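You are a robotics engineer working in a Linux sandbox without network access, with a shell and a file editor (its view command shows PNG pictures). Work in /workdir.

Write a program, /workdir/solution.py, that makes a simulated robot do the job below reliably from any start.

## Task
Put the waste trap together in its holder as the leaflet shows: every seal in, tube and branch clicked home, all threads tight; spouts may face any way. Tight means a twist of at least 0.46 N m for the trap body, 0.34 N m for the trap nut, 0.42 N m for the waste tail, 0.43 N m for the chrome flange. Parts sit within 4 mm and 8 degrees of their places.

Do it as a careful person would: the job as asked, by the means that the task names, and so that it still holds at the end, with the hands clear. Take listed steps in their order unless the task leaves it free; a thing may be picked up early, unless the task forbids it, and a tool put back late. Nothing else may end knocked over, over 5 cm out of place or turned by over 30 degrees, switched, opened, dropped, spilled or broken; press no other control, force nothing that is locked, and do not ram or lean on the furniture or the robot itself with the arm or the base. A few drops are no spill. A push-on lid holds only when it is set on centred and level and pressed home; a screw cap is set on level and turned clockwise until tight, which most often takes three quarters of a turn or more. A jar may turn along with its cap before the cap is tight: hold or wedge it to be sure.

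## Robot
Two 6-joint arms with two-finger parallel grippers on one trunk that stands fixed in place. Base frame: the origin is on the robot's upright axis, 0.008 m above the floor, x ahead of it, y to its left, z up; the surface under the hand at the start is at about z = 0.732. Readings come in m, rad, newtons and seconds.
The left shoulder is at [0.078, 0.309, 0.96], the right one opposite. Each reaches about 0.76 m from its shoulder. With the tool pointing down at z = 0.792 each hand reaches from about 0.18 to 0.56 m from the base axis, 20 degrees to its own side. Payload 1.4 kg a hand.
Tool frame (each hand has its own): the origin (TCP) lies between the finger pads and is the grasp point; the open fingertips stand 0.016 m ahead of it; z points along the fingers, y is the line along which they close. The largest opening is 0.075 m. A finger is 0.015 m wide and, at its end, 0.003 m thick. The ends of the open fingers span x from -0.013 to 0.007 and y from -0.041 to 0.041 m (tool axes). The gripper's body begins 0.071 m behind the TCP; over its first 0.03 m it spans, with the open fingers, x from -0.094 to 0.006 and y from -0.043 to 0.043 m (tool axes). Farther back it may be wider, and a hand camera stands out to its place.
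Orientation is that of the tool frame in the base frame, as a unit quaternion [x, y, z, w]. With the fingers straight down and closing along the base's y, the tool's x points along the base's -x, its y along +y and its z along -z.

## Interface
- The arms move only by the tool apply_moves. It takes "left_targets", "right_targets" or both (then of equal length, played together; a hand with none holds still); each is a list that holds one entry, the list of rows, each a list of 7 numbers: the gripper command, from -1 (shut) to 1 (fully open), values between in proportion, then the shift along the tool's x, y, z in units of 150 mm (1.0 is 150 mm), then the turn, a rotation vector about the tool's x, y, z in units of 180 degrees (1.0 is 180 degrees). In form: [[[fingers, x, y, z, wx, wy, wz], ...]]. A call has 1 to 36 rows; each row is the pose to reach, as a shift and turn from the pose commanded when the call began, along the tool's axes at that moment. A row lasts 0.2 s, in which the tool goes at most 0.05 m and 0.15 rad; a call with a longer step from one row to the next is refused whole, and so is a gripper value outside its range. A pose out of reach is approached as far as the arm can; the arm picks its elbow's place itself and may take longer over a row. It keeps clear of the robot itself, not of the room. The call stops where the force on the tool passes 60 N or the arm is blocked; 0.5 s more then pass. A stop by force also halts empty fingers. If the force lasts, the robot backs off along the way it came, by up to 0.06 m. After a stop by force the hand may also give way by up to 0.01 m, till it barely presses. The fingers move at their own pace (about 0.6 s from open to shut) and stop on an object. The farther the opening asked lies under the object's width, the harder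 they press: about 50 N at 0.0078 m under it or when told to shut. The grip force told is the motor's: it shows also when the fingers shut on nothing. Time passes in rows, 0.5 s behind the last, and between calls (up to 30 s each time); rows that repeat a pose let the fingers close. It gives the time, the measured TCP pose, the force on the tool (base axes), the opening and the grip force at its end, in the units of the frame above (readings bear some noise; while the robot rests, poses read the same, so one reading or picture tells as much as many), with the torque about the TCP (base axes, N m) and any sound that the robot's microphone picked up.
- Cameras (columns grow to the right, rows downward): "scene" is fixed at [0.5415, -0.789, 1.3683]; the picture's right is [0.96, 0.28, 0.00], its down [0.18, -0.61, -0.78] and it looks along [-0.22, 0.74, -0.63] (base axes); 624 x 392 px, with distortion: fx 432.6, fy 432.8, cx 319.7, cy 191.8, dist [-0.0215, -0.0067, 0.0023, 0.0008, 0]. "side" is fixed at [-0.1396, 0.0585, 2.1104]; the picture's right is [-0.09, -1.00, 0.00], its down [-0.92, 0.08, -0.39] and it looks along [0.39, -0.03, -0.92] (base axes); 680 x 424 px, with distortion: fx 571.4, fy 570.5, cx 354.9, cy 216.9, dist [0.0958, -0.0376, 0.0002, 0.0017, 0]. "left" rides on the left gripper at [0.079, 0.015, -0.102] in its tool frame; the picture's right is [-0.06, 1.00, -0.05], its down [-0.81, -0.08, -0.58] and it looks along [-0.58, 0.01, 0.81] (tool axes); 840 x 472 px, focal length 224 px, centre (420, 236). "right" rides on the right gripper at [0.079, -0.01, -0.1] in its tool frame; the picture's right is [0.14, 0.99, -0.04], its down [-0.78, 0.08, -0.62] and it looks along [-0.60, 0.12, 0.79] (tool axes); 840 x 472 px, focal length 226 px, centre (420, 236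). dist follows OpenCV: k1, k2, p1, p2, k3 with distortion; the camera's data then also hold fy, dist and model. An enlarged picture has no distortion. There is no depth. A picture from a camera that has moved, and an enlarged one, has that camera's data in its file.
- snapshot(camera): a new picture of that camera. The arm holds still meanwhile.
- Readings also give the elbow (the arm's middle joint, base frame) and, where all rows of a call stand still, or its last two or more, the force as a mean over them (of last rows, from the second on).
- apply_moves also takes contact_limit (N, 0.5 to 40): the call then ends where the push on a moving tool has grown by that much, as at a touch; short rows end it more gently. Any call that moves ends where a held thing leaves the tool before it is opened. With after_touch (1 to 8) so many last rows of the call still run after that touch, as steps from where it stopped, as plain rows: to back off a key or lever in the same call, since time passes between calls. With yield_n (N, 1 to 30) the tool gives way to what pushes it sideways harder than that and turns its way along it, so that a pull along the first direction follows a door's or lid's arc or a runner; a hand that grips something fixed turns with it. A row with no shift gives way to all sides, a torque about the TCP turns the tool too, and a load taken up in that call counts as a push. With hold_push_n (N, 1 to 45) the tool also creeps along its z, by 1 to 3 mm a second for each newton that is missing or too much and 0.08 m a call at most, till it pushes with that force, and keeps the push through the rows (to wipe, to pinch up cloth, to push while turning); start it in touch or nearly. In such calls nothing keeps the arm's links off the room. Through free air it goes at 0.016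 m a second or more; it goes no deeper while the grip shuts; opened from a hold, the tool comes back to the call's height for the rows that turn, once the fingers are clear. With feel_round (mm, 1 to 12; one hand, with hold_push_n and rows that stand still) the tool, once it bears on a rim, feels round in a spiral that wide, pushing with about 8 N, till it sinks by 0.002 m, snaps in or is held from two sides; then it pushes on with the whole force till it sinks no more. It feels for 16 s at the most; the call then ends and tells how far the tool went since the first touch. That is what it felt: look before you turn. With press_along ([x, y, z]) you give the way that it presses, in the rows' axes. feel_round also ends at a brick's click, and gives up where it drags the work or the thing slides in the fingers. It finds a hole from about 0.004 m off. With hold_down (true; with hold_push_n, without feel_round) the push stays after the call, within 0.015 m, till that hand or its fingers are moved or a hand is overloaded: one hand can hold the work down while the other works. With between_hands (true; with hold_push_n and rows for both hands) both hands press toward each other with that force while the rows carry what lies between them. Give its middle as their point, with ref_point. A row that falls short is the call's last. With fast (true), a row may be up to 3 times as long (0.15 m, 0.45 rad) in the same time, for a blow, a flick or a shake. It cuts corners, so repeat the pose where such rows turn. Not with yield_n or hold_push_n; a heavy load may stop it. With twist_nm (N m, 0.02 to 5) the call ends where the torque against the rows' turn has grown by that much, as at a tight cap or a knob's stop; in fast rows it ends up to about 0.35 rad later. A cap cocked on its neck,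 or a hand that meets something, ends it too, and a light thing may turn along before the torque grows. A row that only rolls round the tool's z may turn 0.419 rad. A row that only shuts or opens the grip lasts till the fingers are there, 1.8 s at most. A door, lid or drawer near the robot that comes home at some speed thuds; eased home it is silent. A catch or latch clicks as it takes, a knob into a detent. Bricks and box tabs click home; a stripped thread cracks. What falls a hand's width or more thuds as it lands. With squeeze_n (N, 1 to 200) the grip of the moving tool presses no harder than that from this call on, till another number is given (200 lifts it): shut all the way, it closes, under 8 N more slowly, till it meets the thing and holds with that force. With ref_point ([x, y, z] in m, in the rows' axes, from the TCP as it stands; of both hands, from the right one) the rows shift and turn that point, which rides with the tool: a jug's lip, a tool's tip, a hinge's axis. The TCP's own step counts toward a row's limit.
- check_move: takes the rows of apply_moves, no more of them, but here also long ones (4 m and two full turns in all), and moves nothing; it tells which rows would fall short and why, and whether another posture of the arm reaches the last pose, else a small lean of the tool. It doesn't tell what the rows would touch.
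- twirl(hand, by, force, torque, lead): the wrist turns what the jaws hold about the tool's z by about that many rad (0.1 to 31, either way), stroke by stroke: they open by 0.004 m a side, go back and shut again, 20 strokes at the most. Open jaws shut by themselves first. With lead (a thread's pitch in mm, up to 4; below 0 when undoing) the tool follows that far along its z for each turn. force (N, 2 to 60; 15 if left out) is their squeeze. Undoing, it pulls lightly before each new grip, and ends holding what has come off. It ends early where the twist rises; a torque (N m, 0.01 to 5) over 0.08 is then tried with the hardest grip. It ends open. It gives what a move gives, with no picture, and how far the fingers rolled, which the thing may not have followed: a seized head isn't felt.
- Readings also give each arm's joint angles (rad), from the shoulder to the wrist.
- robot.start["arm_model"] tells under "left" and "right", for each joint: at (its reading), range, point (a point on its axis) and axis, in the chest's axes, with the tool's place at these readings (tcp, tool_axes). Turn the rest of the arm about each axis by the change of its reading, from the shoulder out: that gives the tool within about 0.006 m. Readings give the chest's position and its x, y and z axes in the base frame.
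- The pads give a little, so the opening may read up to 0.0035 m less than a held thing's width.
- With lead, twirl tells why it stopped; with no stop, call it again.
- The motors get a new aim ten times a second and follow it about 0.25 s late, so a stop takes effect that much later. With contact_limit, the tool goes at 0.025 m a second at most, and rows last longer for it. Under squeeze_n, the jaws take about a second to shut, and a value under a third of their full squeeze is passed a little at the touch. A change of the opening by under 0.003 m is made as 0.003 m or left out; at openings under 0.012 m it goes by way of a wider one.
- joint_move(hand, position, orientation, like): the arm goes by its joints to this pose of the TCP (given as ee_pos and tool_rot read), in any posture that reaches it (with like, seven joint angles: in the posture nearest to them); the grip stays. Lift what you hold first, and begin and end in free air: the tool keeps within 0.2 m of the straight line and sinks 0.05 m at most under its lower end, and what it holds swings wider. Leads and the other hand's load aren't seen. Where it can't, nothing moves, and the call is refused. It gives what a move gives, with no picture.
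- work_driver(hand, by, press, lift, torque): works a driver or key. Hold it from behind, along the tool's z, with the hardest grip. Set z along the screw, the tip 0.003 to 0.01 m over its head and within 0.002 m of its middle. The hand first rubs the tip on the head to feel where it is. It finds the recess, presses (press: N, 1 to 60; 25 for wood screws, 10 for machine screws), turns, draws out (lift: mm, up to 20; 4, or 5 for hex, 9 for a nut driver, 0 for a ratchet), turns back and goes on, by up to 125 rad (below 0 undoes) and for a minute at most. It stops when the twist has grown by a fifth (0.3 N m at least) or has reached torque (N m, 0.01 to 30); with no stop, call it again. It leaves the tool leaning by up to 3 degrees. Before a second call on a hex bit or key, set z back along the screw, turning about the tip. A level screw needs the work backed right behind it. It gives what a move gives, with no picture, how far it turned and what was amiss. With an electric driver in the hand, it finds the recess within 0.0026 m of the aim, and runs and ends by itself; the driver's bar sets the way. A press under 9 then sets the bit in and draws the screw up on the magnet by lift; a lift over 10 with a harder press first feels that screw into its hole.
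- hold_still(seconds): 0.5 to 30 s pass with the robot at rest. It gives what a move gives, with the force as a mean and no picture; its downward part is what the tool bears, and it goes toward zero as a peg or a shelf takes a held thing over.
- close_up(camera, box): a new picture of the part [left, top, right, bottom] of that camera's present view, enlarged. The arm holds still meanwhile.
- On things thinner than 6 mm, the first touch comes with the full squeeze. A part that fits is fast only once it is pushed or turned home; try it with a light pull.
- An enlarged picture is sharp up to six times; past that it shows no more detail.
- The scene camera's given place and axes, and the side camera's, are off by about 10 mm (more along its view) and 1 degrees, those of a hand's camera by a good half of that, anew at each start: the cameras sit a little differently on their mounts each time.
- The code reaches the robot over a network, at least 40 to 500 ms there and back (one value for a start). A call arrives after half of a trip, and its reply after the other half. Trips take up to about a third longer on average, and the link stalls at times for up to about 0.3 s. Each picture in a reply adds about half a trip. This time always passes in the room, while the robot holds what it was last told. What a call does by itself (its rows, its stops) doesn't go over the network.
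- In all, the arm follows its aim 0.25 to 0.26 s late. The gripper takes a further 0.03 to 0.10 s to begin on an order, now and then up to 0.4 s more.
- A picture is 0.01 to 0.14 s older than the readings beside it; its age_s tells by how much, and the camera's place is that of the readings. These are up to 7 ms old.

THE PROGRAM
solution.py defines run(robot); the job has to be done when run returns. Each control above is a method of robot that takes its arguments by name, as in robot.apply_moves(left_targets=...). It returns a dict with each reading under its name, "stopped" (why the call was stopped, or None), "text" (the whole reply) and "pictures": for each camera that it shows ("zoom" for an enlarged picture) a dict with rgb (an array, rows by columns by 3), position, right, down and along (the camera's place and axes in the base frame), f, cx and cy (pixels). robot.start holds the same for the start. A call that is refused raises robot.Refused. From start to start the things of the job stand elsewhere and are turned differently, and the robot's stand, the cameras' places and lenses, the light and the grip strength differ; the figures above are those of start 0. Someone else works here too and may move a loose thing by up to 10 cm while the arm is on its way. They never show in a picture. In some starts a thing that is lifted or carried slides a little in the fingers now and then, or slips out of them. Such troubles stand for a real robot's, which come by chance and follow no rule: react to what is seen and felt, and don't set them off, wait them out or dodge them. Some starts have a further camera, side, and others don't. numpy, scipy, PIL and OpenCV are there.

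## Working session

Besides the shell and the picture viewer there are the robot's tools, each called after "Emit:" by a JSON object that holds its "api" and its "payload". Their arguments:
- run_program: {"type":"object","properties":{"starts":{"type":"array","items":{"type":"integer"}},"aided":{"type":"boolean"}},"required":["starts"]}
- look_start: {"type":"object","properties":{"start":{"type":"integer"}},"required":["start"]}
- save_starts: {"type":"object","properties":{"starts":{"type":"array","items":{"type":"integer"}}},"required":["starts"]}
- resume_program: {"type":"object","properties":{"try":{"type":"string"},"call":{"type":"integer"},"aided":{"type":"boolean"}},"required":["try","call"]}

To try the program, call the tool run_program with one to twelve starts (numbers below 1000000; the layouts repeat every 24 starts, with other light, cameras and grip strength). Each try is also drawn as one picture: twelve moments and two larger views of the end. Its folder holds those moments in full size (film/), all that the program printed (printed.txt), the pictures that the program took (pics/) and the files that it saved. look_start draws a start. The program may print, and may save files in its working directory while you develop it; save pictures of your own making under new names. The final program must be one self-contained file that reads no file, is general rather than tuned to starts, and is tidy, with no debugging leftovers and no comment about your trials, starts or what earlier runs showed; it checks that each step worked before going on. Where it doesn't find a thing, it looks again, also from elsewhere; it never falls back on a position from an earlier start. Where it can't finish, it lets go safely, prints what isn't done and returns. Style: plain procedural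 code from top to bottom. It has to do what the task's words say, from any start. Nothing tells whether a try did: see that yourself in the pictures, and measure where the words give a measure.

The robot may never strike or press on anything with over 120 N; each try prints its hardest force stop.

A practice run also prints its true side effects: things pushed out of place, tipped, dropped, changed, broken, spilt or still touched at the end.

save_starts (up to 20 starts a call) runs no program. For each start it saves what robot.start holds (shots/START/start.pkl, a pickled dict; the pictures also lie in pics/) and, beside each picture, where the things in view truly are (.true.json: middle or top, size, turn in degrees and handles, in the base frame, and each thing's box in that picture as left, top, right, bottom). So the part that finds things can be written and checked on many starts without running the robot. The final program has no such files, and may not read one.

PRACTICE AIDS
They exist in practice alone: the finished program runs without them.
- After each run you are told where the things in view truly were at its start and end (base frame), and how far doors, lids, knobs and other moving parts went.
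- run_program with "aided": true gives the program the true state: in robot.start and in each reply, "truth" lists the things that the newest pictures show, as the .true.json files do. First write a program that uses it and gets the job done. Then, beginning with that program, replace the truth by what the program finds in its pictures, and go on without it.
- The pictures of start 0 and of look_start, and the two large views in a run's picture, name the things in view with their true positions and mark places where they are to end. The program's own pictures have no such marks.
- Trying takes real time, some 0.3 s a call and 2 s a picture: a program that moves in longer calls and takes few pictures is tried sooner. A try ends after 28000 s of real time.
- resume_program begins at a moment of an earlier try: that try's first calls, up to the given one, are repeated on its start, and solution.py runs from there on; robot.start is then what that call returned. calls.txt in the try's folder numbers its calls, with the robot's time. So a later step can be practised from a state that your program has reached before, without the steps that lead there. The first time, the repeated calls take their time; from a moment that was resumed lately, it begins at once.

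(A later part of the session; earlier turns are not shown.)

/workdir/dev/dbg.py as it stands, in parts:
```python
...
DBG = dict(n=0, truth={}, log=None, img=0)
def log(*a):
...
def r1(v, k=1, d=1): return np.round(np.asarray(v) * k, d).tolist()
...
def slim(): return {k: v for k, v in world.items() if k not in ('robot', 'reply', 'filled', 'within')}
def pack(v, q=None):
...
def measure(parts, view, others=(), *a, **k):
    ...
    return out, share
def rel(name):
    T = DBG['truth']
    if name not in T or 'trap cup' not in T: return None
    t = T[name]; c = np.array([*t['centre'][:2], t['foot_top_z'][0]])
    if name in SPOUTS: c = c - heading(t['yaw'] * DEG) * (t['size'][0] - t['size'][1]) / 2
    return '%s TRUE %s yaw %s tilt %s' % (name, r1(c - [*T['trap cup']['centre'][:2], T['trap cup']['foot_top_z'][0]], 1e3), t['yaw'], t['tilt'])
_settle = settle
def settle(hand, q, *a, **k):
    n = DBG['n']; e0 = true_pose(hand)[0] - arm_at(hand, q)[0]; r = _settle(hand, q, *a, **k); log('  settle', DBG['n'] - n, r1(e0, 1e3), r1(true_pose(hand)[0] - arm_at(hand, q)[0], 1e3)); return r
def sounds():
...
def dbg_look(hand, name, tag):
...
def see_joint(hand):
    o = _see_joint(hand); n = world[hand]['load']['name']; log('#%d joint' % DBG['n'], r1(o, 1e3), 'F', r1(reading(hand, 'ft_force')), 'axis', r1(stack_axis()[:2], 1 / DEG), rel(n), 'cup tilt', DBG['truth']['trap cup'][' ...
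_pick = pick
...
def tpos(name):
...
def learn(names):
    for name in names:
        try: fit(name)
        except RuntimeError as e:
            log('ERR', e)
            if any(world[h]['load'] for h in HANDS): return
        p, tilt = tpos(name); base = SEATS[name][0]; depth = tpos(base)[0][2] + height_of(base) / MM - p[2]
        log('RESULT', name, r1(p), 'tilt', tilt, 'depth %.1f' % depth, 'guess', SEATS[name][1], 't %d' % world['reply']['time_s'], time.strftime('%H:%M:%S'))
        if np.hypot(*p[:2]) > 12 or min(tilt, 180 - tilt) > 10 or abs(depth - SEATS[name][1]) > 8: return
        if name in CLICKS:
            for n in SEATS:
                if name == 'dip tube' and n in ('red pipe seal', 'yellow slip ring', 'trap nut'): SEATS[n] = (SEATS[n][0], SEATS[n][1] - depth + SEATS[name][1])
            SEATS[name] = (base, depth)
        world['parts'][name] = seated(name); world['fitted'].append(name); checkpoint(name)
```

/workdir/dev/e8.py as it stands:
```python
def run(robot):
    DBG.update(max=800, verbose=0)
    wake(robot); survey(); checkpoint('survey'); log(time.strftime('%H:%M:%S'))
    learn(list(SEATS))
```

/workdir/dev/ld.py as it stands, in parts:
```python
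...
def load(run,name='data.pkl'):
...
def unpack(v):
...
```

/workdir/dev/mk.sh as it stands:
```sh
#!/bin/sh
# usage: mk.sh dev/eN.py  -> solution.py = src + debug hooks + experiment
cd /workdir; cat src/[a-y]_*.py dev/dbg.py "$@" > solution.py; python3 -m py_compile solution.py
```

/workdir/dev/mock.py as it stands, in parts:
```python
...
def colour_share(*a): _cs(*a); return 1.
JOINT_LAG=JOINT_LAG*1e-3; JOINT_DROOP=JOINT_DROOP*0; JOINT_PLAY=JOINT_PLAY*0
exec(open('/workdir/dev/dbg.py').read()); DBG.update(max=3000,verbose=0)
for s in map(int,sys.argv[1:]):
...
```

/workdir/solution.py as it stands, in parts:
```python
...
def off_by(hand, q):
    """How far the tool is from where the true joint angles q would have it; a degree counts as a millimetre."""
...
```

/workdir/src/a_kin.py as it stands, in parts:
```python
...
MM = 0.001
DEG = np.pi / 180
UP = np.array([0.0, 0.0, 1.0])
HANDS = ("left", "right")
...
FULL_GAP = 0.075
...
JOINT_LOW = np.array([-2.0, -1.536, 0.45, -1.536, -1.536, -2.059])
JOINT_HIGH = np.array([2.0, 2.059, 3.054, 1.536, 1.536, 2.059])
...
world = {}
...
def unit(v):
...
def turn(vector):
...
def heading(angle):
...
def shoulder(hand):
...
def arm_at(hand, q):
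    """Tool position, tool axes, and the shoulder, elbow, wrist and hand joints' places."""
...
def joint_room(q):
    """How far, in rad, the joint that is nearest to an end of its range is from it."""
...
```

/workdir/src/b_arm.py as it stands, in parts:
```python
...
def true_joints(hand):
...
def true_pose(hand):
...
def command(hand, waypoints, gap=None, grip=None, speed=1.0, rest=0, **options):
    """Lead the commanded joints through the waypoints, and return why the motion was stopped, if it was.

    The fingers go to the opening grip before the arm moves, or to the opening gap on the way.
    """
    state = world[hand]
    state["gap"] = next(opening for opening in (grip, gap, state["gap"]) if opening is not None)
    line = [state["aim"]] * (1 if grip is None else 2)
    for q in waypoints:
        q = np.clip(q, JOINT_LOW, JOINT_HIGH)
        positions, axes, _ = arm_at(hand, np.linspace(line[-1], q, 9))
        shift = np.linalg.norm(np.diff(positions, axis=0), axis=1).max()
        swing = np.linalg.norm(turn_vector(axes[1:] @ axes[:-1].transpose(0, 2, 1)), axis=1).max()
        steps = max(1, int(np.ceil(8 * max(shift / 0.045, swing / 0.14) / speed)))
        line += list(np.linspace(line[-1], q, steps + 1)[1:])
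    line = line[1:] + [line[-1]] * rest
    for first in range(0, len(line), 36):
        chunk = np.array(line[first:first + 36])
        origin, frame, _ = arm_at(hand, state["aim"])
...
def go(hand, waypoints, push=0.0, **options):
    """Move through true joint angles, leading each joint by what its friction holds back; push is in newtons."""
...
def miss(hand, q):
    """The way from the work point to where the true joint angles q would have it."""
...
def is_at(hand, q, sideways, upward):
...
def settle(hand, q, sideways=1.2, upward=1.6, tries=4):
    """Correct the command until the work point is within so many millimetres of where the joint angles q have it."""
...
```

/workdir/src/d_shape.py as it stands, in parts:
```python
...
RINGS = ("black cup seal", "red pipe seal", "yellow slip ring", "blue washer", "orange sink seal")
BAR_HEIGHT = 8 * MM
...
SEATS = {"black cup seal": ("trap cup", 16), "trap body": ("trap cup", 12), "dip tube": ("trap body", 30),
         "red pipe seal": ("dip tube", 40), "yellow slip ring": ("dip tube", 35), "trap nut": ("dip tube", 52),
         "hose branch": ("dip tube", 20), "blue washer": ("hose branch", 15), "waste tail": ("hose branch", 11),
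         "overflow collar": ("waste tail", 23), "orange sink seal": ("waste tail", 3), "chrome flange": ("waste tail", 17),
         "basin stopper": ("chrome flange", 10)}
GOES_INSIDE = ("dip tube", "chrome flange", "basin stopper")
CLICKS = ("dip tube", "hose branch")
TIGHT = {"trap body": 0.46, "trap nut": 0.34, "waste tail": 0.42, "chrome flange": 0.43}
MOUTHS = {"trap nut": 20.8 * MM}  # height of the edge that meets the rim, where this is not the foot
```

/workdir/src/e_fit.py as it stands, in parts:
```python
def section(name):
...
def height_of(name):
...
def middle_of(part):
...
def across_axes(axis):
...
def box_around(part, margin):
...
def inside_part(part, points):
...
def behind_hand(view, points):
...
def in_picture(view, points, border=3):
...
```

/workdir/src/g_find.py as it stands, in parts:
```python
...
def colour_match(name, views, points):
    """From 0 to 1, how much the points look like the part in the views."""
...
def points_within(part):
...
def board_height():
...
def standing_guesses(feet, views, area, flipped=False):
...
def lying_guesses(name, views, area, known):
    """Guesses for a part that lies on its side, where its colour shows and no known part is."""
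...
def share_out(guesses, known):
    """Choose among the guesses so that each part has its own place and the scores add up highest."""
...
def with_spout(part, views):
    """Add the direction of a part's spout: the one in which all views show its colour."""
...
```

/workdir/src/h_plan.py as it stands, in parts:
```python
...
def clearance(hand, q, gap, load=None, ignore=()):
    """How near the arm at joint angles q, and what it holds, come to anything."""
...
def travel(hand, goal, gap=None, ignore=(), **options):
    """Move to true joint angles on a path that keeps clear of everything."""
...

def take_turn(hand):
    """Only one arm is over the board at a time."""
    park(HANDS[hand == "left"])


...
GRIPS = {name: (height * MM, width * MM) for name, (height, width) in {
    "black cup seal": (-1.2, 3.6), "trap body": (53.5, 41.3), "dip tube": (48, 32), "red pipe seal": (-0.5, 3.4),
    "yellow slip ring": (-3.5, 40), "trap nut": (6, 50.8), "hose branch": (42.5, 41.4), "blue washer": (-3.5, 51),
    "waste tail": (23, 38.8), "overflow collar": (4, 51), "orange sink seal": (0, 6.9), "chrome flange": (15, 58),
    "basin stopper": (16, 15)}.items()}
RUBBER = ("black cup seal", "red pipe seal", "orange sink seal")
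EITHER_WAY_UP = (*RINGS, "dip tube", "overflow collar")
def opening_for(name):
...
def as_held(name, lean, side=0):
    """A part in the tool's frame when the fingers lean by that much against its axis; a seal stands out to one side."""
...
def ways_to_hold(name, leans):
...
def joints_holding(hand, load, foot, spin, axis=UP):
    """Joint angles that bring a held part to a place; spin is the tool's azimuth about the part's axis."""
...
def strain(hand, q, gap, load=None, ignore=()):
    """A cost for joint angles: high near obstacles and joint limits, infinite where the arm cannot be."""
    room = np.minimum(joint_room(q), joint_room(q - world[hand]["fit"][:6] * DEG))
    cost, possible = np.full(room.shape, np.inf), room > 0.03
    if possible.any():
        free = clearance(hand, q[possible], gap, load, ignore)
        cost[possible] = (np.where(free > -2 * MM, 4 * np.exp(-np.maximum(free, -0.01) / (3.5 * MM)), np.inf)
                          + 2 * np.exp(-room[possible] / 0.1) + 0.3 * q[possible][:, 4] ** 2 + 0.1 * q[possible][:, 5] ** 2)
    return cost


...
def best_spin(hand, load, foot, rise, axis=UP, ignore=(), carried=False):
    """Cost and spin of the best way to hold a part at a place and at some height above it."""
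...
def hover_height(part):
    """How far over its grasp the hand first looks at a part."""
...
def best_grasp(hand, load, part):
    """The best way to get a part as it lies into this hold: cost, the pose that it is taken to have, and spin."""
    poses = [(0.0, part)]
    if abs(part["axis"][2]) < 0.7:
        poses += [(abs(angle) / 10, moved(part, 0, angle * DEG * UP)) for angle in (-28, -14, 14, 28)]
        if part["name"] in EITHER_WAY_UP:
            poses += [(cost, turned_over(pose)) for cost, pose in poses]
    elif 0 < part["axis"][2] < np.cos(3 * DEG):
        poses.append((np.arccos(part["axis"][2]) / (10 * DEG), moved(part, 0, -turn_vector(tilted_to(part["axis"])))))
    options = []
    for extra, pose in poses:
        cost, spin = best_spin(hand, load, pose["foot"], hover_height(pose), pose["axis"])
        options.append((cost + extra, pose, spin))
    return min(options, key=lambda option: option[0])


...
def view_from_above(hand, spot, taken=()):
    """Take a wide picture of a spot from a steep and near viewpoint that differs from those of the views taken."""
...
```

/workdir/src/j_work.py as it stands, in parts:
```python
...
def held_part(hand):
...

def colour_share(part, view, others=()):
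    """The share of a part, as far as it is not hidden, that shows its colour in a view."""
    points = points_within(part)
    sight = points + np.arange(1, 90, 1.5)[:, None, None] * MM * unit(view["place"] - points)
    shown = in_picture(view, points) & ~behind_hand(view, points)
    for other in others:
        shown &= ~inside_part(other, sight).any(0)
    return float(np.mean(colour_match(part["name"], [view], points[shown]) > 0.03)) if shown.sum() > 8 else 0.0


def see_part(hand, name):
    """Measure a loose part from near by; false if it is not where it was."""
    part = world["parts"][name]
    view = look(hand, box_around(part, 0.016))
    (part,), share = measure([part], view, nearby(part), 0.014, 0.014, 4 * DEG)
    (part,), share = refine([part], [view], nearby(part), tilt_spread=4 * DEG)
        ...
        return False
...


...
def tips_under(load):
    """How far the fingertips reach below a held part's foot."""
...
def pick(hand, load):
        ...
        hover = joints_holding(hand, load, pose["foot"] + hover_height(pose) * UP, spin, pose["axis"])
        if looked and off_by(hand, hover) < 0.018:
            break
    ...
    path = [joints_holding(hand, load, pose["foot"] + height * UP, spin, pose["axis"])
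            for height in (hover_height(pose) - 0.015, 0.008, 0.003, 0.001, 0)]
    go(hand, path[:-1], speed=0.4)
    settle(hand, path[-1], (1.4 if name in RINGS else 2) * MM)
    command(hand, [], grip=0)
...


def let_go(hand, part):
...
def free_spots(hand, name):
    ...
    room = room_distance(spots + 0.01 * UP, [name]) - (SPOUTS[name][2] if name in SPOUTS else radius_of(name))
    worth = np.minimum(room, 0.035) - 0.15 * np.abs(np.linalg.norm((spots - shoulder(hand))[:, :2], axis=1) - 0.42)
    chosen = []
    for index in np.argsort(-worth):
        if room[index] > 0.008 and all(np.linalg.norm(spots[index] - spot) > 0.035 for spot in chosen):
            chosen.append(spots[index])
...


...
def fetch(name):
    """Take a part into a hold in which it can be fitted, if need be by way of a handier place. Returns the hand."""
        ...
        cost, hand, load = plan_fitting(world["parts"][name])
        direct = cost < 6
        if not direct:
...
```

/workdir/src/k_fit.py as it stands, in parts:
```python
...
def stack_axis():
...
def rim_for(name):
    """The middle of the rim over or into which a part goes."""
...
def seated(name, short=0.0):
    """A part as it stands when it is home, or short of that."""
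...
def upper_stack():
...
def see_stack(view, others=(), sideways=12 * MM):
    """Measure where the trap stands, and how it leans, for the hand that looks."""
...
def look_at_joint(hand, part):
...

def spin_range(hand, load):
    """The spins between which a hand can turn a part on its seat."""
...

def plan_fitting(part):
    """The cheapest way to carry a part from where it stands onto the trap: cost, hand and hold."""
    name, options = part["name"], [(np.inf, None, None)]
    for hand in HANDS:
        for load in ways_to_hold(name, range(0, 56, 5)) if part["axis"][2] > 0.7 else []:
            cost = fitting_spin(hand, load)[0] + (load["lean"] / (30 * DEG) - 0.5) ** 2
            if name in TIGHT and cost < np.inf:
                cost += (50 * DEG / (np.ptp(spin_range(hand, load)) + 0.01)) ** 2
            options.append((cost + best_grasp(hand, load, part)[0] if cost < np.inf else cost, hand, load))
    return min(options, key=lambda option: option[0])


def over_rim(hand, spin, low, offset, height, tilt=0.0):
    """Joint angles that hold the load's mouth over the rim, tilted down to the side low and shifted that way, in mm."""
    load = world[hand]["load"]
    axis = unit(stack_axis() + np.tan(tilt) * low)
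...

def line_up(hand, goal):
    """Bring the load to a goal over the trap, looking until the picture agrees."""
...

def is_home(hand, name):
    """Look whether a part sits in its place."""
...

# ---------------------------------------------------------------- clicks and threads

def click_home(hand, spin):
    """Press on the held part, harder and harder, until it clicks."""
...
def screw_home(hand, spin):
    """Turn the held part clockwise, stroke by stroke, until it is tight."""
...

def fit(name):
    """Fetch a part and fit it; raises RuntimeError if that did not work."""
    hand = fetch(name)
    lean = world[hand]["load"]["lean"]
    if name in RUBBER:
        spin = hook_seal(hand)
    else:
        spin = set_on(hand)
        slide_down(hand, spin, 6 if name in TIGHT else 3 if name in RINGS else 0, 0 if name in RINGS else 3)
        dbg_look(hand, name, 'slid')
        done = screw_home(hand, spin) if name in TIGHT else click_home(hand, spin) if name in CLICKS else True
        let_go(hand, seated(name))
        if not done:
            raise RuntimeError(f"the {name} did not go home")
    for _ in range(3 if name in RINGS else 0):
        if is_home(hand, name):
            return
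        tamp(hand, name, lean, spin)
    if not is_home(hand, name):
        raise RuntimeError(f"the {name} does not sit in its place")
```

```bash
cd /workdir && python3 - <<'E'
p='/workdir/src/j_work.py'; s=open(p).read()
a=s.index('def colour_share'); b=s.index('def see_part')
s=s[:a]+'''def shown_in(view, points, others):
    """Which points are in the picture and hidden neither by the hand nor by the other parts."""
    sight = points + np.arange(1, 90, 1.5)[:, None, None] * MM * unit(view["place"] - points)
    shown = in_picture(view, points) & ~behind_hand(view, points)
    for other in others:
        shown &= ~inside_part(other, sight).any(0)
    return shown


def colour_share(part, view, others=()):
    """The share of a part, as far as it is not hidden, that shows its colour in a view."""
    points = points_within(part)
    points = points[shown_in(view, points, others)]
    return float(np.mean(colour_match(part["name"], [view], points) > 0.03)) if len(points) > 8 else 0.0


'''+s[b:]
s=s.replace('''        if looked and off_by(hand, hover) < 0.018:''','''        if looked and is_at(hand, hover, 16, 16) and np.abs(hover - true_joints(hand))[4:].max() < 18 * DEG:''')
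s=s.replace('''    go(hand, path[:-1], speed=0.4)
    settle(hand, path[-1], (1.4 if name in RINGS else 2) * MM)''','''    go(hand, path[:-1], speed=0.4)
    settle(hand, path[-1], 1.8, 1.3 if name in RINGS else 2)''')
s=s.replace('''(hover_height(pose) - 0.015, 0.008, 0.003, 0.001, 0)''','''(hover_height(pose) - 0.015, 0.008, 0.004, 0.002, 0)''')
open(p,'w').write(s)

p='/workdir/src/k_fit.py'; s=open(p).read()
a=s.index('def is_home'); b=s.index('# ---------------------------------------------------------------- clicks')
s=s[:a]+'''def ring_lift(view, name):
    """How many millimetres the middle and the highest side of a ring on its neck are above the seat; infinite if it is not there."""
    part, corners, (first, second) = seated(name), section(name), across_axes(stack_axis())
    angles, lifts = np.arange(36) * np.pi / 18, np.arange(-2, int(SEATS[name][1]) + 5)
    ways = np.cos(angles)[:, None] * first + np.sin(angles)[:, None] * second
    points = np.array([part["foot"] + radius * ways[:, None] + (height + lifts[:, None] * MM) * part["axis"]
                       for radius, height in 0.6 * corners + 0.4 * corners.mean(0)])
    shown = shown_in(view, points.reshape(-1, 3), upper_stack()).reshape(points.shape[:-1])
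    match = colour_match(name, [view], points) * shown
    level = max(0.03, 0.5 * np.percentile(match.mean(0).max(1), 75))
    score = (np.sign(match - level) * shown).mean(0)
    poses = np.reshape(np.mgrid[-1:lifts[-1], -9:10, -9:10].T, (-1, 3))
    poses = poses[np.hypot(poses[:, 1], poses[:, 2]) <= np.minimum(poses[:, 0] + 1, lifts[-1] - poses[:, 0])]
    heights = np.round(poses @ [np.ones(36), np.cos(angles), np.sin(angles)]).astype(int) - lifts[0]
    totals = score[np.arange(36), heights].sum(1) - 0.1 * np.hypot(poses[:, 1], poses[:, 2])
    middle, *slant = poses[totals.argmax()]
    log('    lift', middle, slant, 'total %.1f level %.2f' % (totals.max(), level))
    return (middle, middle + np.hypot(*slant)) if totals.max() > 7 else (np.inf, np.inf)


def is_home(hand, name):
    """Look whether a part sits in its place."""
    view = look_at_joint(hand, seated(name))
    see_stack(view, [] if name in RINGS else [seated(name)])
    if name in RINGS:
        return ring_lift(view, name)[1] < 4
    part = seated(name)
    (found,), share = measure([part], view, upper_stack(), 6 * MM, 2 * MM, 3 * DEG)
    log('  home?', name, r1(middle_of(found) - middle_of(part), 1e3), 'share %.2f colour %.2f' % (share, colour_share(part, view, upper_stack())), rel(name))
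    return share > 0.25 and np.linalg.norm(middle_of(found) - middle_of(part)) < 3 * MM


'''+s[b:]
open(p,'w').write(s)
E
cat > dev/t12.py <<'E'
exec(open('/workdir/dev/ld.py').read()); log=lambda *a:print(*a,end=' ')
for s,ns in ((0,(89,98,105)),(1,(115,124,133)),(2,(116,)),(3,(133,142,151)),(5,(164,173))):
  world.update(pickle.load(open(f'/workdir/runs/025_start{s}/ck63.pkl','rb'))[1])
  for n in ns:
    f=sorted(glob.glob(f'/workdir/runs/025_start{s}/m/{n:03d}_*'),key=lambda f:int(f.split('_')[-1][:-4]))[0]
    d=pickle.load(open(f,'rb')); v=unpack(d['view']); world['parts']['trap cup']=d['before'][0]; see_stack(v); t=d['truth']['black cup seal']; c=d['truth']['trap cup']
    print(s,n,end=''); r=ring_lift(v,'black cup seal'); m=(t['centre'][2]-c['centre'][2])*1e3+26-38; print('-> %.0f %.1f'%r,'true %.0f %.1f'%(m,m+27.8*np.sin(t['tilt']*DEG)),v['q'][2])
E
python3 dev/t12.py
```

```text
0 89    lift 14 [np.int64(4), np.int64(-2)] total 29.6 level 0.44 -> 14 18.5 true 13 18.3 1.1230769068209772
0 98    lift 8 [np.int64(4), np.int64(3)] total 19.8 level 0.41 -> 8 13.0 true 9 13.3 1.1576655940005296
0 105    lift 6 [np.int64(4), np.int64(4)] total 12.7 level 0.42 -> 6 11.7 true 5 9.8 1.1352479382763834
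1 115    lift 14 [np.int64(3), np.int64(-1)] total 23.9 level 0.40 -> 14 17.2 true 13 16.4 0.6222748869822713
1 124    lift 9 [np.int64(4), np.int64(9)] total 13.8 level 0.33 -> 9 18.8 true 7 13.7 0.7214342118756112
1 133    lift 8 [np.int64(4), np.int64(8)] total 12.4 level 0.30 -> 8 16.9 true 7 13.7 0.795215270989446
2 116    lift 11 [np.int64(6), np.int64(3)] total 19.8 level 0.36 -> 11 17.7 true 10 17.7 1.357160103761948
3 133    lift 9 [np.int64(8), np.int64(6)] total 3.5 level 0.30 -> inf inf true 11 18.7 0.6633956401834801
3 142    lift 10 [np.int64(6), np.int64(8)] total 6.0 level 0.30 -> inf inf true 11 18.7 0.6484582952847507
3 151    lift 14 [np.int64(1), np.int64(2)] total 16.5 level 0.30 -> 14 16.2 true 12 15.4 0.6195641769818243
5 164    lift 6 [np.int64(0), np.int64(5)] total 11.8 level 0.42 -> 6 11.0 true 11 16.3 0.368357736356249
5 173    lift 2 [np.int64(-2), np.int64(2)] total 12.5 level 0.31 -> 2 4.8 true 7 13.7 0.8477291135203948
```

```bash
cd /workdir && python3 - <<'E'
p='/workdir/src/h_plan.py'; s=open(p).read()
s=s.replace('''        free = clearance(hand, q[possible], gap, load, ignore)
        cost[possible] = (np.where(free > -2 * MM, 4 * np.exp(-np.maximum(free, -0.01) / (3.5 * MM)), np.inf)
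                          + 2 * np.exp(-room[possible] / 0.1) + 0.3 * q[possible][:, 4] ** 2 + 0.1 * q[possible][:, 5] ** 2)''',
'''        free, (_, _, bend, _, yaw, roll) = clearance(hand, q[possible], gap, load, ignore), q[possible].T
        cost[possible] = (np.where(free > -2 * MM, 4 * np.exp(-np.maximum(free, -0.01) / (3.5 * MM)), np.inf)
                          + 2 * np.exp(-room[possible] / 0.1) + 3 * np.maximum(1.25 - bend, 0) ** 2 + 0.3 * yaw ** 2 + 0.1 * roll ** 2)''')
open(p,'w').write(s)

p='/workdir/src/b_arm.py'; s=open(p).read()
s=s.replace('''        q = np.clip(q, JOINT_LOW, JOINT_HIGH)
''','''        q = np.clip(q + max(JOINT_LOW[2] - q[2], 0) * np.array([0, -0.5, 1, -0.5, 0, 0]), JOINT_LOW, JOINT_HIGH)
''')
open(p,'w').write(s)

p='/workdir/src/k_fit.py'; s=open(p).read()
a=s.index('def spin_range'); b=s.index('def plan_fitting')
s=s[:a]+'''def facing_spin(hand):
    """The spin at which the tool points at the trap the way the arm does."""
    return np.arctan2(*(world["parts"]["trap cup"]["foot"] - shoulder(hand))[1::-1])


def spin_range(hand, load):
    """The spins between which a hand can turn a part on its seat."""
    spins = facing_spin(hand) + np.arange(-90, 91, 5) * DEG
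    q = joints_holding(hand, load, seated(load["name"], 3 * MM)["foot"], spins)
    free = (joint_room(q) > 0.16) & (q[:, 2] > 0.75) & (clearance(hand, q, FULL_GAP, None, [load["name"], *world["fitted"]]) > 6 * MM)
    runs, count = ndimage.label(free)
    spins = spins[runs == 1 + np.bincount(runs)[1:].argmax()] if count else spins[18:19]
    return spins[0], spins[-1]


def fitting_spin(hand, load):
    """Cost and spin of the best way to hold a part from over the trap down to its seat."""
    name, turns = load["name"], np.arange(-60, 61, 6) * DEG
    feet = np.linspace(seated(name)["foot"], rim_for(name) + 0.04 * UP, 3)[:, None]
    q = joints_holding(hand, load, feet, facing_spin(hand) + turns)
    cost = strain(hand, q, opening_for(name), None, (name, *world["fitted"])).max(0) + 4 * turns ** 2
    return cost.min(), facing_spin(hand) + turns[cost.argmin()]


'''+s[b:]
a=s.index('def line_up'); b=s.index('def ring_lift')
s=s[:a]+'''def line_up(hand, goal, sideways=1.5, upward=3.0):
    """Bring the load to a goal over the trap, looking until the picture agrees."""
    for _ in range(3):
        settle(hand, goal(), 0.8 * sideways, 0.8 * upward)
        see_joint(hand)
        if is_at(hand, goal(), sideways, upward):
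            break


# ---------------------------------------------------------------- setting a part on

def set_on(hand):
    """Start the held part on its rim: tilted, with the near edge first, then drawn home and righted. Returns the spin."""
    name = world[hand]["load"]["name"]
    spin = fitting_spin(hand, world[hand]["load"])[1]
    side, skirt = -1 if name in GOES_INSIDE else 1, MOUTHS.get(name, 0) / MM

    def at(offset, height, tilt=1.0):
        return over_rim(hand, spin, -heading(spin), side * offset, height, tilt * min(3.7 / BORES[name], 13 * DEG))

    travel(hand, at(3.5, 28 + skirt), rest=1)
    see_joint(hand)
    if skirt:
        go(hand, [at(3.5, height + skirt) for height in (18, 13, 11, 10)], speed=0.5)
        line_up(hand, lambda: at(3.5, 10 + skirt), 2.5, 5)
    for attempt in range(5):
        go(hand, [at(3.5, height) for height in (16, 11, 9, 8)], speed=0.5)
        line_up(hand, lambda: at(3.5, 8))
        settle(hand, at(3.5, -0.5), 1.5, 1.3)
        dbg_joint(hand)
        pull = 3 + attempt
        go(hand, [at(1.5, -1.5), at(-1, -2), at(-pull, -2.5), at(-pull, -2.5)])
        dbg_joint(hand)
        go(hand, [at(-pull, -4 - step / 2, 1 - step / 7) for step in range(8)] + [at(-1, -8, 0), at(0, -9, 0)])
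        if see_joint(hand)[2] < -3 * MM:
            return spin
        go(hand, [at(0, 4, 0), at(0, 16, 0)], speed=0.5)
    raise RuntimeError(f"the {name} would not start on the {SEATS[name][0]}")


def slide_down(hand, spin, short, push):
    """Lower a started part, with a little twisting, to some millimetres short of its seat."""
    name = world[hand]["load"]["name"]
    depth = SEATS[name][1] - MOUTHS.get(name, 0) / MM - short
    heights = np.linspace(-9, -depth, 2 + int(abs(depth - 9) / 4))[1:]
    path = [over_rim(hand, spin + 3 * DEG * (-1) ** i, UP, 0, height) for i, height in enumerate(heights)]
    go(hand, path + [over_rim(hand, spin, UP, 0, -depth)], push=[0] * len(path) + [push])


def hook_seal(hand):
    """Hook the far side of a seal that is held by its wall over the rim, draw it on and let go."""
    load = world[hand]["load"]
    name, spin = load["name"], fitting_spin(hand, load)[1]
    low, tilt = load["side"] * heading(spin + np.pi / 2), 11.5 * DEG

    def at(offset, height):
        near = np.clip(tips_under(world[hand]["load"]) / MM + 1.5, 2, 4.5)
        return over_rim(hand, spin, low, offset, height + near - BORES[name] * np.sin(tilt), tilt)

    travel(hand, at(3, 28), rest=1)
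    see_joint(hand)
    go(hand, [at(3, height) for height in (17, 12, 10, 9)], speed=0.5)
    line_up(hand, lambda: at(3, 9), 2, 3)
    line_up(hand, lambda: at(3, 0), 1.5, 1.5)
    for _ in range(3):
        settle(hand, at(-2, 0), 0.7, 2.5, 3)
        see_stack(look_at_joint(hand, held_part(hand)), [held_part(hand)])
        log('  hook', r1([miss(hand, at(-2, 0)) @ v for v in (low, heading(spin), UP)], -1e3), rel(name))
        if is_at(hand, at(-2, 0), 1.1, 3):
            break
    let_go(hand, seated(name))
    return spin


def tamp(hand, name, lean, spin):
    """Wipe a ring down its neck with a fingertip on either side."""
    hold = as_held(name, lean)
    first, last = np.clip(spin_range(hand, hold), spin - 50 * DEG, spin + 50 * DEG)

    def at(height, angle=spin):
        return joints_holding(hand, hold, rim_for(name) + (height * MM - GRIPS[name][0]) * stack_axis(), angle, stack_axis())

    go(hand, [at(height) for height in (24, 17, 14)], gap=(2 * BORES[name] + 1) * MM, speed=0.5)
    settle(hand, at(14), 1.2, 4)
    end = height_of(name) / MM - SEATS[name][1]
    start = max(end, -5)
    turns = np.r_[np.linspace(spin, last, 6), np.linspace(last, first, 12), np.linspace(first, last, 12), np.linspace(last, spin, 6)]
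    heights = np.interp(np.arange(len(turns)), [0, 6, 22], [start, start, end])
    go(hand, [at(height) for height in np.linspace(10, start, 5)] + [at(*pose) for pose in zip(heights, turns)])
    dbg_look(hand, name, 'tamp')
    go(hand, [at(height) for height in np.linspace(end + 3, 32, 6)], grip=(2 * BORES[name] + 6) * MM)


'''+s[b:]
s=s[:s.index('def fit(name)')]+'''def fit(name):
    """Fetch a part and fit it; raises RuntimeError if that did not work."""
    hand = fetch(name)
    lean = world[hand]["load"]["lean"]
    if name in RUBBER:
        spin = hook_seal(hand)
    else:
        spin = set_on(hand)
        slide_down(hand, spin, 6 if name in TIGHT else 3 if name in RINGS else 0, 0 if name in RINGS else 3)
        dbg_look(hand, name, 'slid')
        done = screw_home(hand, spin) if name in TIGHT else click_home(hand, spin) if name in CLICKS else True
        let_go(hand, seated(name))
        if not done:
            raise RuntimeError(f"the {name} did not go home")
    for _ in range(3 if name in RINGS else 0):
        if is_home(hand, name):
            return
        tamp(hand, name, lean, spin)
    if not is_home(hand, name):
        raise RuntimeError(f"the {name} does not sit in its place")
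'''
s=s.replace("log('    lift', middle, slant, 'total %.1f level %.2f' % (totals.max(), level))","log('#%d lift' % DBG['n'], middle, r1(slant), 'total %.1f level %.2f' % (totals.max(), level), rel(name))")
open(p,'w').write(s)

p='/workdir/src/d_shape.py'; s=open(p).read()
s=s.replace('''GOES_INSIDE =''','''# The radius, in mm, at which each part meets that rim.
BORES = {"black cup seal": 26, "trap body": 26.2, "dip tube": 16, "red pipe seal": 16.6, "yellow slip ring": 16.5, "trap nut": 16.5,
         "hose branch": 16.6, "blue washer": 21.3, "waste tail": 21.4, "overflow collar": 20, "orange sink seal": 20.2,
         "chrome flange": 15.4, "basin stopper": 11.4}
GOES_INSIDE =''')
open(p,'w').write(s)

p='/workdir/src/i_survey.py'; s=open(p).read()
s+='''

def find_again(name, views, area):
    """Find a part that has been moved or has fallen, whichever way up it is now."""
    others = [part for other, part in world["parts"].items() if other != name]
    feet = [(name, board_height() + raised) for raised in ((0, BAR_HEIGHT) if name in RINGS else (0,))]
    guesses = standing_guesses(feet, views, area)
    if name not in EITHER_WAY_UP:
        guesses += [dict(guess, score=0.9 * guess["score"]) for guess in standing_guesses(feet, views, area, flipped=True)]
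    if name not in RINGS:
        guesses += [dict(guess, score=0.9 * guess["score"]) for guess in lying_guesses(name, views, area, others)]
    log('  guesses', [(r1(g['foot'], 1e3, 0), r1(g['axis']), round(float(g['score']), 2)) for g in sorted(guesses, key=lambda g: -g['score'])[:4]])
    return [with_spout(part, views) for part in share_out(guesses, others) if part["score"] > 0.2]


def search(name):
    """Look for a part, first round its last known place, then all over the board."""
    board, last = world["board"], world["parts"].pop(name, None)
    spots = [board["centre"] + board["axes"] @ [far, aside, 0] for aside in (-0.3, -0.15, 0.15, 0.3) for far in (-0.08, 0.09)]
    if last:
        spots = [np.r_[last["foot"][:2], board_height()], *sorted(spots, key=lambda spot: np.linalg.norm(spot - last["foot"]))]
    for spot in spots:
        hand, views = min(HANDS, key=lambda hand: np.linalg.norm(spot - shoulder(hand))), []
        for _ in range(3):
            views += view_from_above(hand, spot, views)
        dbg_views(views)
        for part in find_again(name, views, np.array([spot[:2] - 0.15, spot[:2] + 0.15])) if views else []:
            world["parts"][name] = part
            world["missing"].discard(name)
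            return
    raise RuntimeError(f"the {name} is nowhere to be seen")
'''
open(p,'w').write(s)

p='/workdir/dev/dbg.py'; s=open(p).read()
s=s.replace('''n = DBG['n']; e0 = true_pose(hand)[0] - arm_at(hand, q)[0]; r = _settle(hand, q, *a, **k); log('  settle', DBG['n'] - n, r1(e0, 1e3), r1(true_pose(hand)[0] - arm_at(hand, q)[0], 1e3)); return r''',
'''n = DBG['n']; F = turn(-q[0] * UP); e0 = miss(hand, q); r = _settle(hand, q, *a, **k); log('  settle', DBG['n'] - n, r1(F @ e0, -1e3), r1(F @ miss(hand, q), -1e3)); return r''')
s=s.replace('''        try: fit(name)
        except RuntimeError as e:
            log('ERR', e)
            if any(world[h]['load'] for h in HANDS): return
''','''        for attempt in range(3):
            try:
                if name in world['missing'] or name not in world['parts']: search(name)
                fit(name); break
            except RuntimeError as e:
                log('ERR', e)
                if any(world[h]['load'] for h in HANDS): return
                if 'home' in str(e) or 'place' in str(e): break
''')
s=s.replace('''log('#%d joint' % DBG['n'], r1(o, 1e3),''','''log('#%d joint' % DBG['n'], r1(turn(-facing_spin(hand) * UP) @ o, 1e3),''')
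s=s.replace('''def rel(name):
    T = DBG['truth']
    if name not in T or 'trap cup' not in T: return None
''','''def rel(name):
    T = DBG['truth']
    if name not in T or 'trap cup' not in T: return None
    return 'TRUE %s tilt %s' % (r1(tpos(name)[0], 1, 0), T[name]['tilt'])
''')
s+='''def dbg_joint(hand):
    keep = dict(world['parts']), world[hand]['load']; log('   (dbg)'); see_joint(hand); world['parts'], world[hand]['load'] = keep
def dbg_views(views):
    pickle.dump(([pack(v, 93) for v in views], slim(), dict(DBG['truth'])), open('views%d.pkl' % DBG['n'], 'wb'))
'''
open(p,'w').write(s)
E
python3 dev/mock.py 1 && grep -E "PICK" /tmp/mock/log.txt
```

```text
ERR the black cup seal does not sit in its place
ERR the red pipe seal does not sit in its place
ERR the yellow slip ring does not sit in its place
ERR the blue washer does not sit in its place
ERR the orange sink seal does not sit in its place
ERR the basin stopper did not come into a useful hold
1 total 1061 547 150 ['black 82s 38c 13p cpu1', 'trap 108s 42c 9p cpu1', 'dip 59s 43c 13p cpu2', 'red 59s 36c 13p cpu1', 'yellow 91s 43c 15p cpu1', 'trap 108s 43c 10p cpu1', 'hose 25s 23c 10p cpu0', 'blue 85s 42c 15p cpu1', 'waste 122s 54c 9p cpu1', 'overflow 29s 22c 9p cpu0', 'orange 83s 39c 13p cpu1', 'chrome 111s 44c 9p cpu1', 'basin 94s 77c 12p cpu5']
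#0 PICK black cup seal right lean 30 -1 t 0
#38 PICK trap body right lean 35 0 t 82
#80 PICK dip tube left lean -45 0 t 191
#100 PICK dip tube left lean 50 0 t 222
#123 PICK red pipe seal left lean 50 -1 t 250
#159 PICK yellow slip ring right lean 35 0 t 309
#202 PICK trap nut right lean 40 0 t 401
#245 PICK hose branch right lean 40 0 t 509
#268 PICK blue washer right lean 40 0 t 535
#310 PICK waste tail left lean 55 0 t 620
#364 PICK overflow collar right lean 45 0 t 742
#386 PICK orange sink seal right lean 45 -1 t 772
#425 PICK chrome flange right lean 45 0 t 855
#469 PICK basin stopper left lean 45 0 t 966
#489 PICK basin stopper left lean 40 0 t 995
#508 PICK basin stopper left lean 40 0 t 1017
#527 PICK basin stopper left lean 40 0 t 1039
```

```bash
cd /workdir && python3 - <<'E'
p='/workdir/src/k_fit.py'; s=open(p).read()
a=s.index('def plan_fitting'); b=s.index('def over_rim')
s=s[:a]+'''def plan_fitting(part):
    """The best way to carry a part from where it stands onto the trap: cost beyond that of the best hold, hand and hold."""
    name, options, least = part["name"], [(np.inf, None, None)], 100.0
    for hand in HANDS:
        for load in ways_to_hold(name, range(0, 61, 5)) if part["axis"][2] > 0.7 else []:
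            cost = fitting_spin(hand, load)[0] + (load["lean"] / (30 * DEG) - 0.5) ** 2
            if name in TIGHT and cost < np.inf:
                cost += (50 * DEG / (np.ptp(spin_range(hand, load)) + 0.01)) ** 2
            least = min(least, cost)
            options.append((cost + best_grasp(hand, load, part)[0] if cost < np.inf else cost, hand, load))
    cost, hand, load = min(options, key=lambda option: option[0])
    return cost - least, hand, load


'''+s[b:]
open(p,'w').write(s)
p='/workdir/src/j_work.py'; s=open(p).read()
s=s.replace("direct = cost < 6","direct = cost < 4.5")
open(p,'w').write(s)
E
sed -i 's/^JOINT_LAG=JOINT_LAG/_rl=ring_lift\ndef ring_lift(*a): _rl(*a); DBG["k"]=DBG.get("k",0)+1; return (9*(DBG["k"]%2),)*2\nJOINT_LAG=JOINT_LAG/' dev/mock.py; python3 dev/mock.py 1 2 3 5 && grep -E "PICK" /tmp/mock/log.txt | awk '{printf "%s %s %s; ", $3, substr($(NF-5),1,1), $(NF-3)}' ; dev/mk.sh dev/e8.py
```

```text
ERR the basin stopper did not come into a useful hold
1 total 868 479 130 ['black 41s 24c 9p cpu0', 'trap 108s 42c 9p cpu1', 'dip 59s 43c 13p cpu2', 'red 32s 24c 9p cpu0', 'yellow 50s 29c 11p cpu0', 'trap 108s 43c 10p cpu1', 'hose 25s 23c 10p cpu0', 'blue 44s 28c 11p cpu1', 'waste 122s 54c 9p cpu1', 'overflow 29s 22c 9p cpu0', 'orange 41s 25c 9p cpu0', 'chrome 111s 44c 9p cpu1', 'basin 94s 77c 12p cpu5']
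2 total 763 388 127 ['black 40s 24c 9p cpu0', 'trap 103s 37c 9p cpu1', 'dip 50s 41c 13p cpu4', 'red 40s 25c 9p cpu1', 'yellow 44s 28c 11p cpu1', 'trap 111s 41c 10p cpu1', 'hose 29s 24c 10p cpu1', 'blue 48s 29c 11p cpu1', 'waste 108s 37c 9p cpu1', 'overflow 23s 21c 9p cpu0', 'orange 39s 24c 9p cpu0', 'chrome 99s 36c 9p cpu1', 'basin 22s 20c 9p cpu1']
ERR the overflow collar is out of reach
3 total 782 406 121 ['black 40s 24c 9p cpu0', 'trap 108s 42c 9p cpu1', 'dip 54s 42c 13p cpu3', 'red 41s 25c 9p cpu1', 'yellow 45s 28c 11p cpu1', 'trap 106s 41c 10p cpu1', 'hose 26s 23c 10p cpu0', 'blue 43s 28c 11p cpu1', 'waste 110s 44c 9p cpu1', 'overflow 29s 20c 3p cpu1', 'orange 34s 23c 9p cpu0', 'chrome 117s 44c 9p cpu1', 'basin 24s 21c 9p cpu0']
ERR the blue washer is out of reach
ERR the overflow collar is out of reach
5 total 758 389 113 ['black 40s 24c 9p cpu0', 'trap 98s 36c 9p cpu1', 'dip 56s 42c 13p cpu3', 'red 40s 25c 9p cpu1', 'yellow 44s 28c 11p cpu1', 'trap 102s 40c 10p cpu1', 'hose 26s 23c 10p cpu0', 'blue 29s 20c 3p cpu1', 'waste 114s 43c 9p cpu1', 'overflow 29s 20c 3p cpu0', 'orange 45s 25c 9p cpu0', 'chrome 107s 41c 9p cpu1', 'basin 23s 21c 9p cpu0']
black r 30; trap r 35; dip l -45; dip l 50; red l 50; yellow r 35; trap r 40; hose r 40; blue r 40; waste l 55; overflow r 45; orange r 45; chrome r 45; basin l 45; basin l 40; basin l 40; basin l 40; black l 15; trap l 25; dip l -55; dip l 20; red l 30; yellow l 20; trap r 30; hose l 25; blue r 35; waste l 25; overflow l 25; orange l 25; chrome l 25; basin l 30; black l 30; trap l 35; dip l -45; dip l 40; red l 40; yellow l 40; trap l 45; hose l 45; blue l 40; waste l 45; overflow r 35; orange r 50; chrome l 50; basin l 50; black l 25; trap l 45; dip l -55; dip l 35; red l 35; yellow l 35; trap l 35; hose l 40; blue r 30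; waste l 40; overflow r 40; orange l 40; chrome l 45; basin l 45; 
```

```bash
cd /workdir && python3 - <<'E'
p='/workdir/src/j_work.py'; s=open(p).read()
s=s.replace('''    worth = np.minimum(room, 0.035) - 0.15 * np.abs(np.linalg.norm((spots - shoulder(hand))[:, :2], axis=1) - 0.42)
''','''    worth = np.minimum(room, 0.035)
    for user in (hand, nearest_hand(world["parts"]["trap cup"]["foot"])):
        worth -= 0.8 * (np.linalg.norm((spots - shoulder(user))[:, :2], axis=1) - 0.45) ** 2
''')
open(p,'w').write(s)
p='/workdir/src/h_plan.py'; s=open(p).read()
s=s.replace('''        cost, spin = best_spin(hand, load, pose["foot"], hover_height(pose), pose["axis"])
''','''        sunk = max(0.0, board_height() - box_around(pose, 0)[:, 2].min())
        cost, spin = best_spin(hand, load, pose["foot"] + sunk * UP, hover_height(pose), pose["axis"])
''')
s=s.replace('''def take_turn(hand):''','''def nearest_hand(spot):
    return HANDS[int(spot[1] < 0)]


def take_turn(hand):''')
open(p,'w').write(s)
p='/workdir/src/i_survey.py'; s=open(p).read()
s=s.replace("min(HANDS, key=lambda hand: np.linalg.norm(spot - shoulder(hand))), []","nearest_hand(spot), []")
open(p,'w').write(s)
E
python3 dev/mock.py 1 3 5 | cut -c1-60 && grep -E "PICK" /tmp/mock/log.txt | awk '{printf "%s %s %s; ", $3, substr($(NF-5),1,1), $(NF-3)}' ; dev/mk.sh dev/e8.py
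```

```text
1 total 841 445 130 ['black 41s 24c 9p cpu0', 'trap 108s 42c
3 total 815 429 130 ['black 40s 24c 9p cpu0', 'trap 108s 42c
5 total 826 438 133 ['black 40s 24c 9p cpu0', 'trap 98s 36c 
black r 30; trap r 35; dip l -40; dip r 40; red l 50; yellow r 35; trap r 40; hose r 40; blue r 40; waste l 55; overflow r 45; orange r 45; chrome r 45; basin l 45; basin r 45; black l 30; trap l 35; dip l -45; dip l 40; red l 40; yellow l 40; trap l 45; hose l 45; blue l 40; waste l 45; overflow r 35; overflow l 45; orange r 50; chrome l 50; basin l 50; black l 25; trap l 45; dip l -55; dip l 35; red l 35; yellow l 35; trap l 35; hose l 40; blue r 30; blue l 35; waste l 40; overflow r 45; overflow l 40; orange l 40; chrome l 45; basin l 45; 
```

```bash
cd /workdir && python3 - <<'E'
p='/workdir/dev/dbg.py'; s=open(p).read()
s=s.replace("if np.hypot(*p[:2]) > 12 or min(tilt, 180 - tilt) > 10 or abs(depth - SEATS[name][1]) > 8: return","if np.hypot(*p[:2]) > 14 or (name not in RINGS and (min(tilt, 180 - tilt) > 10 or abs(depth - SEATS[name][1]) > 9)): return")
open(p,'w').write(s)
E
dev/mk.sh dev/e8.py
```

```text
(no output)
```

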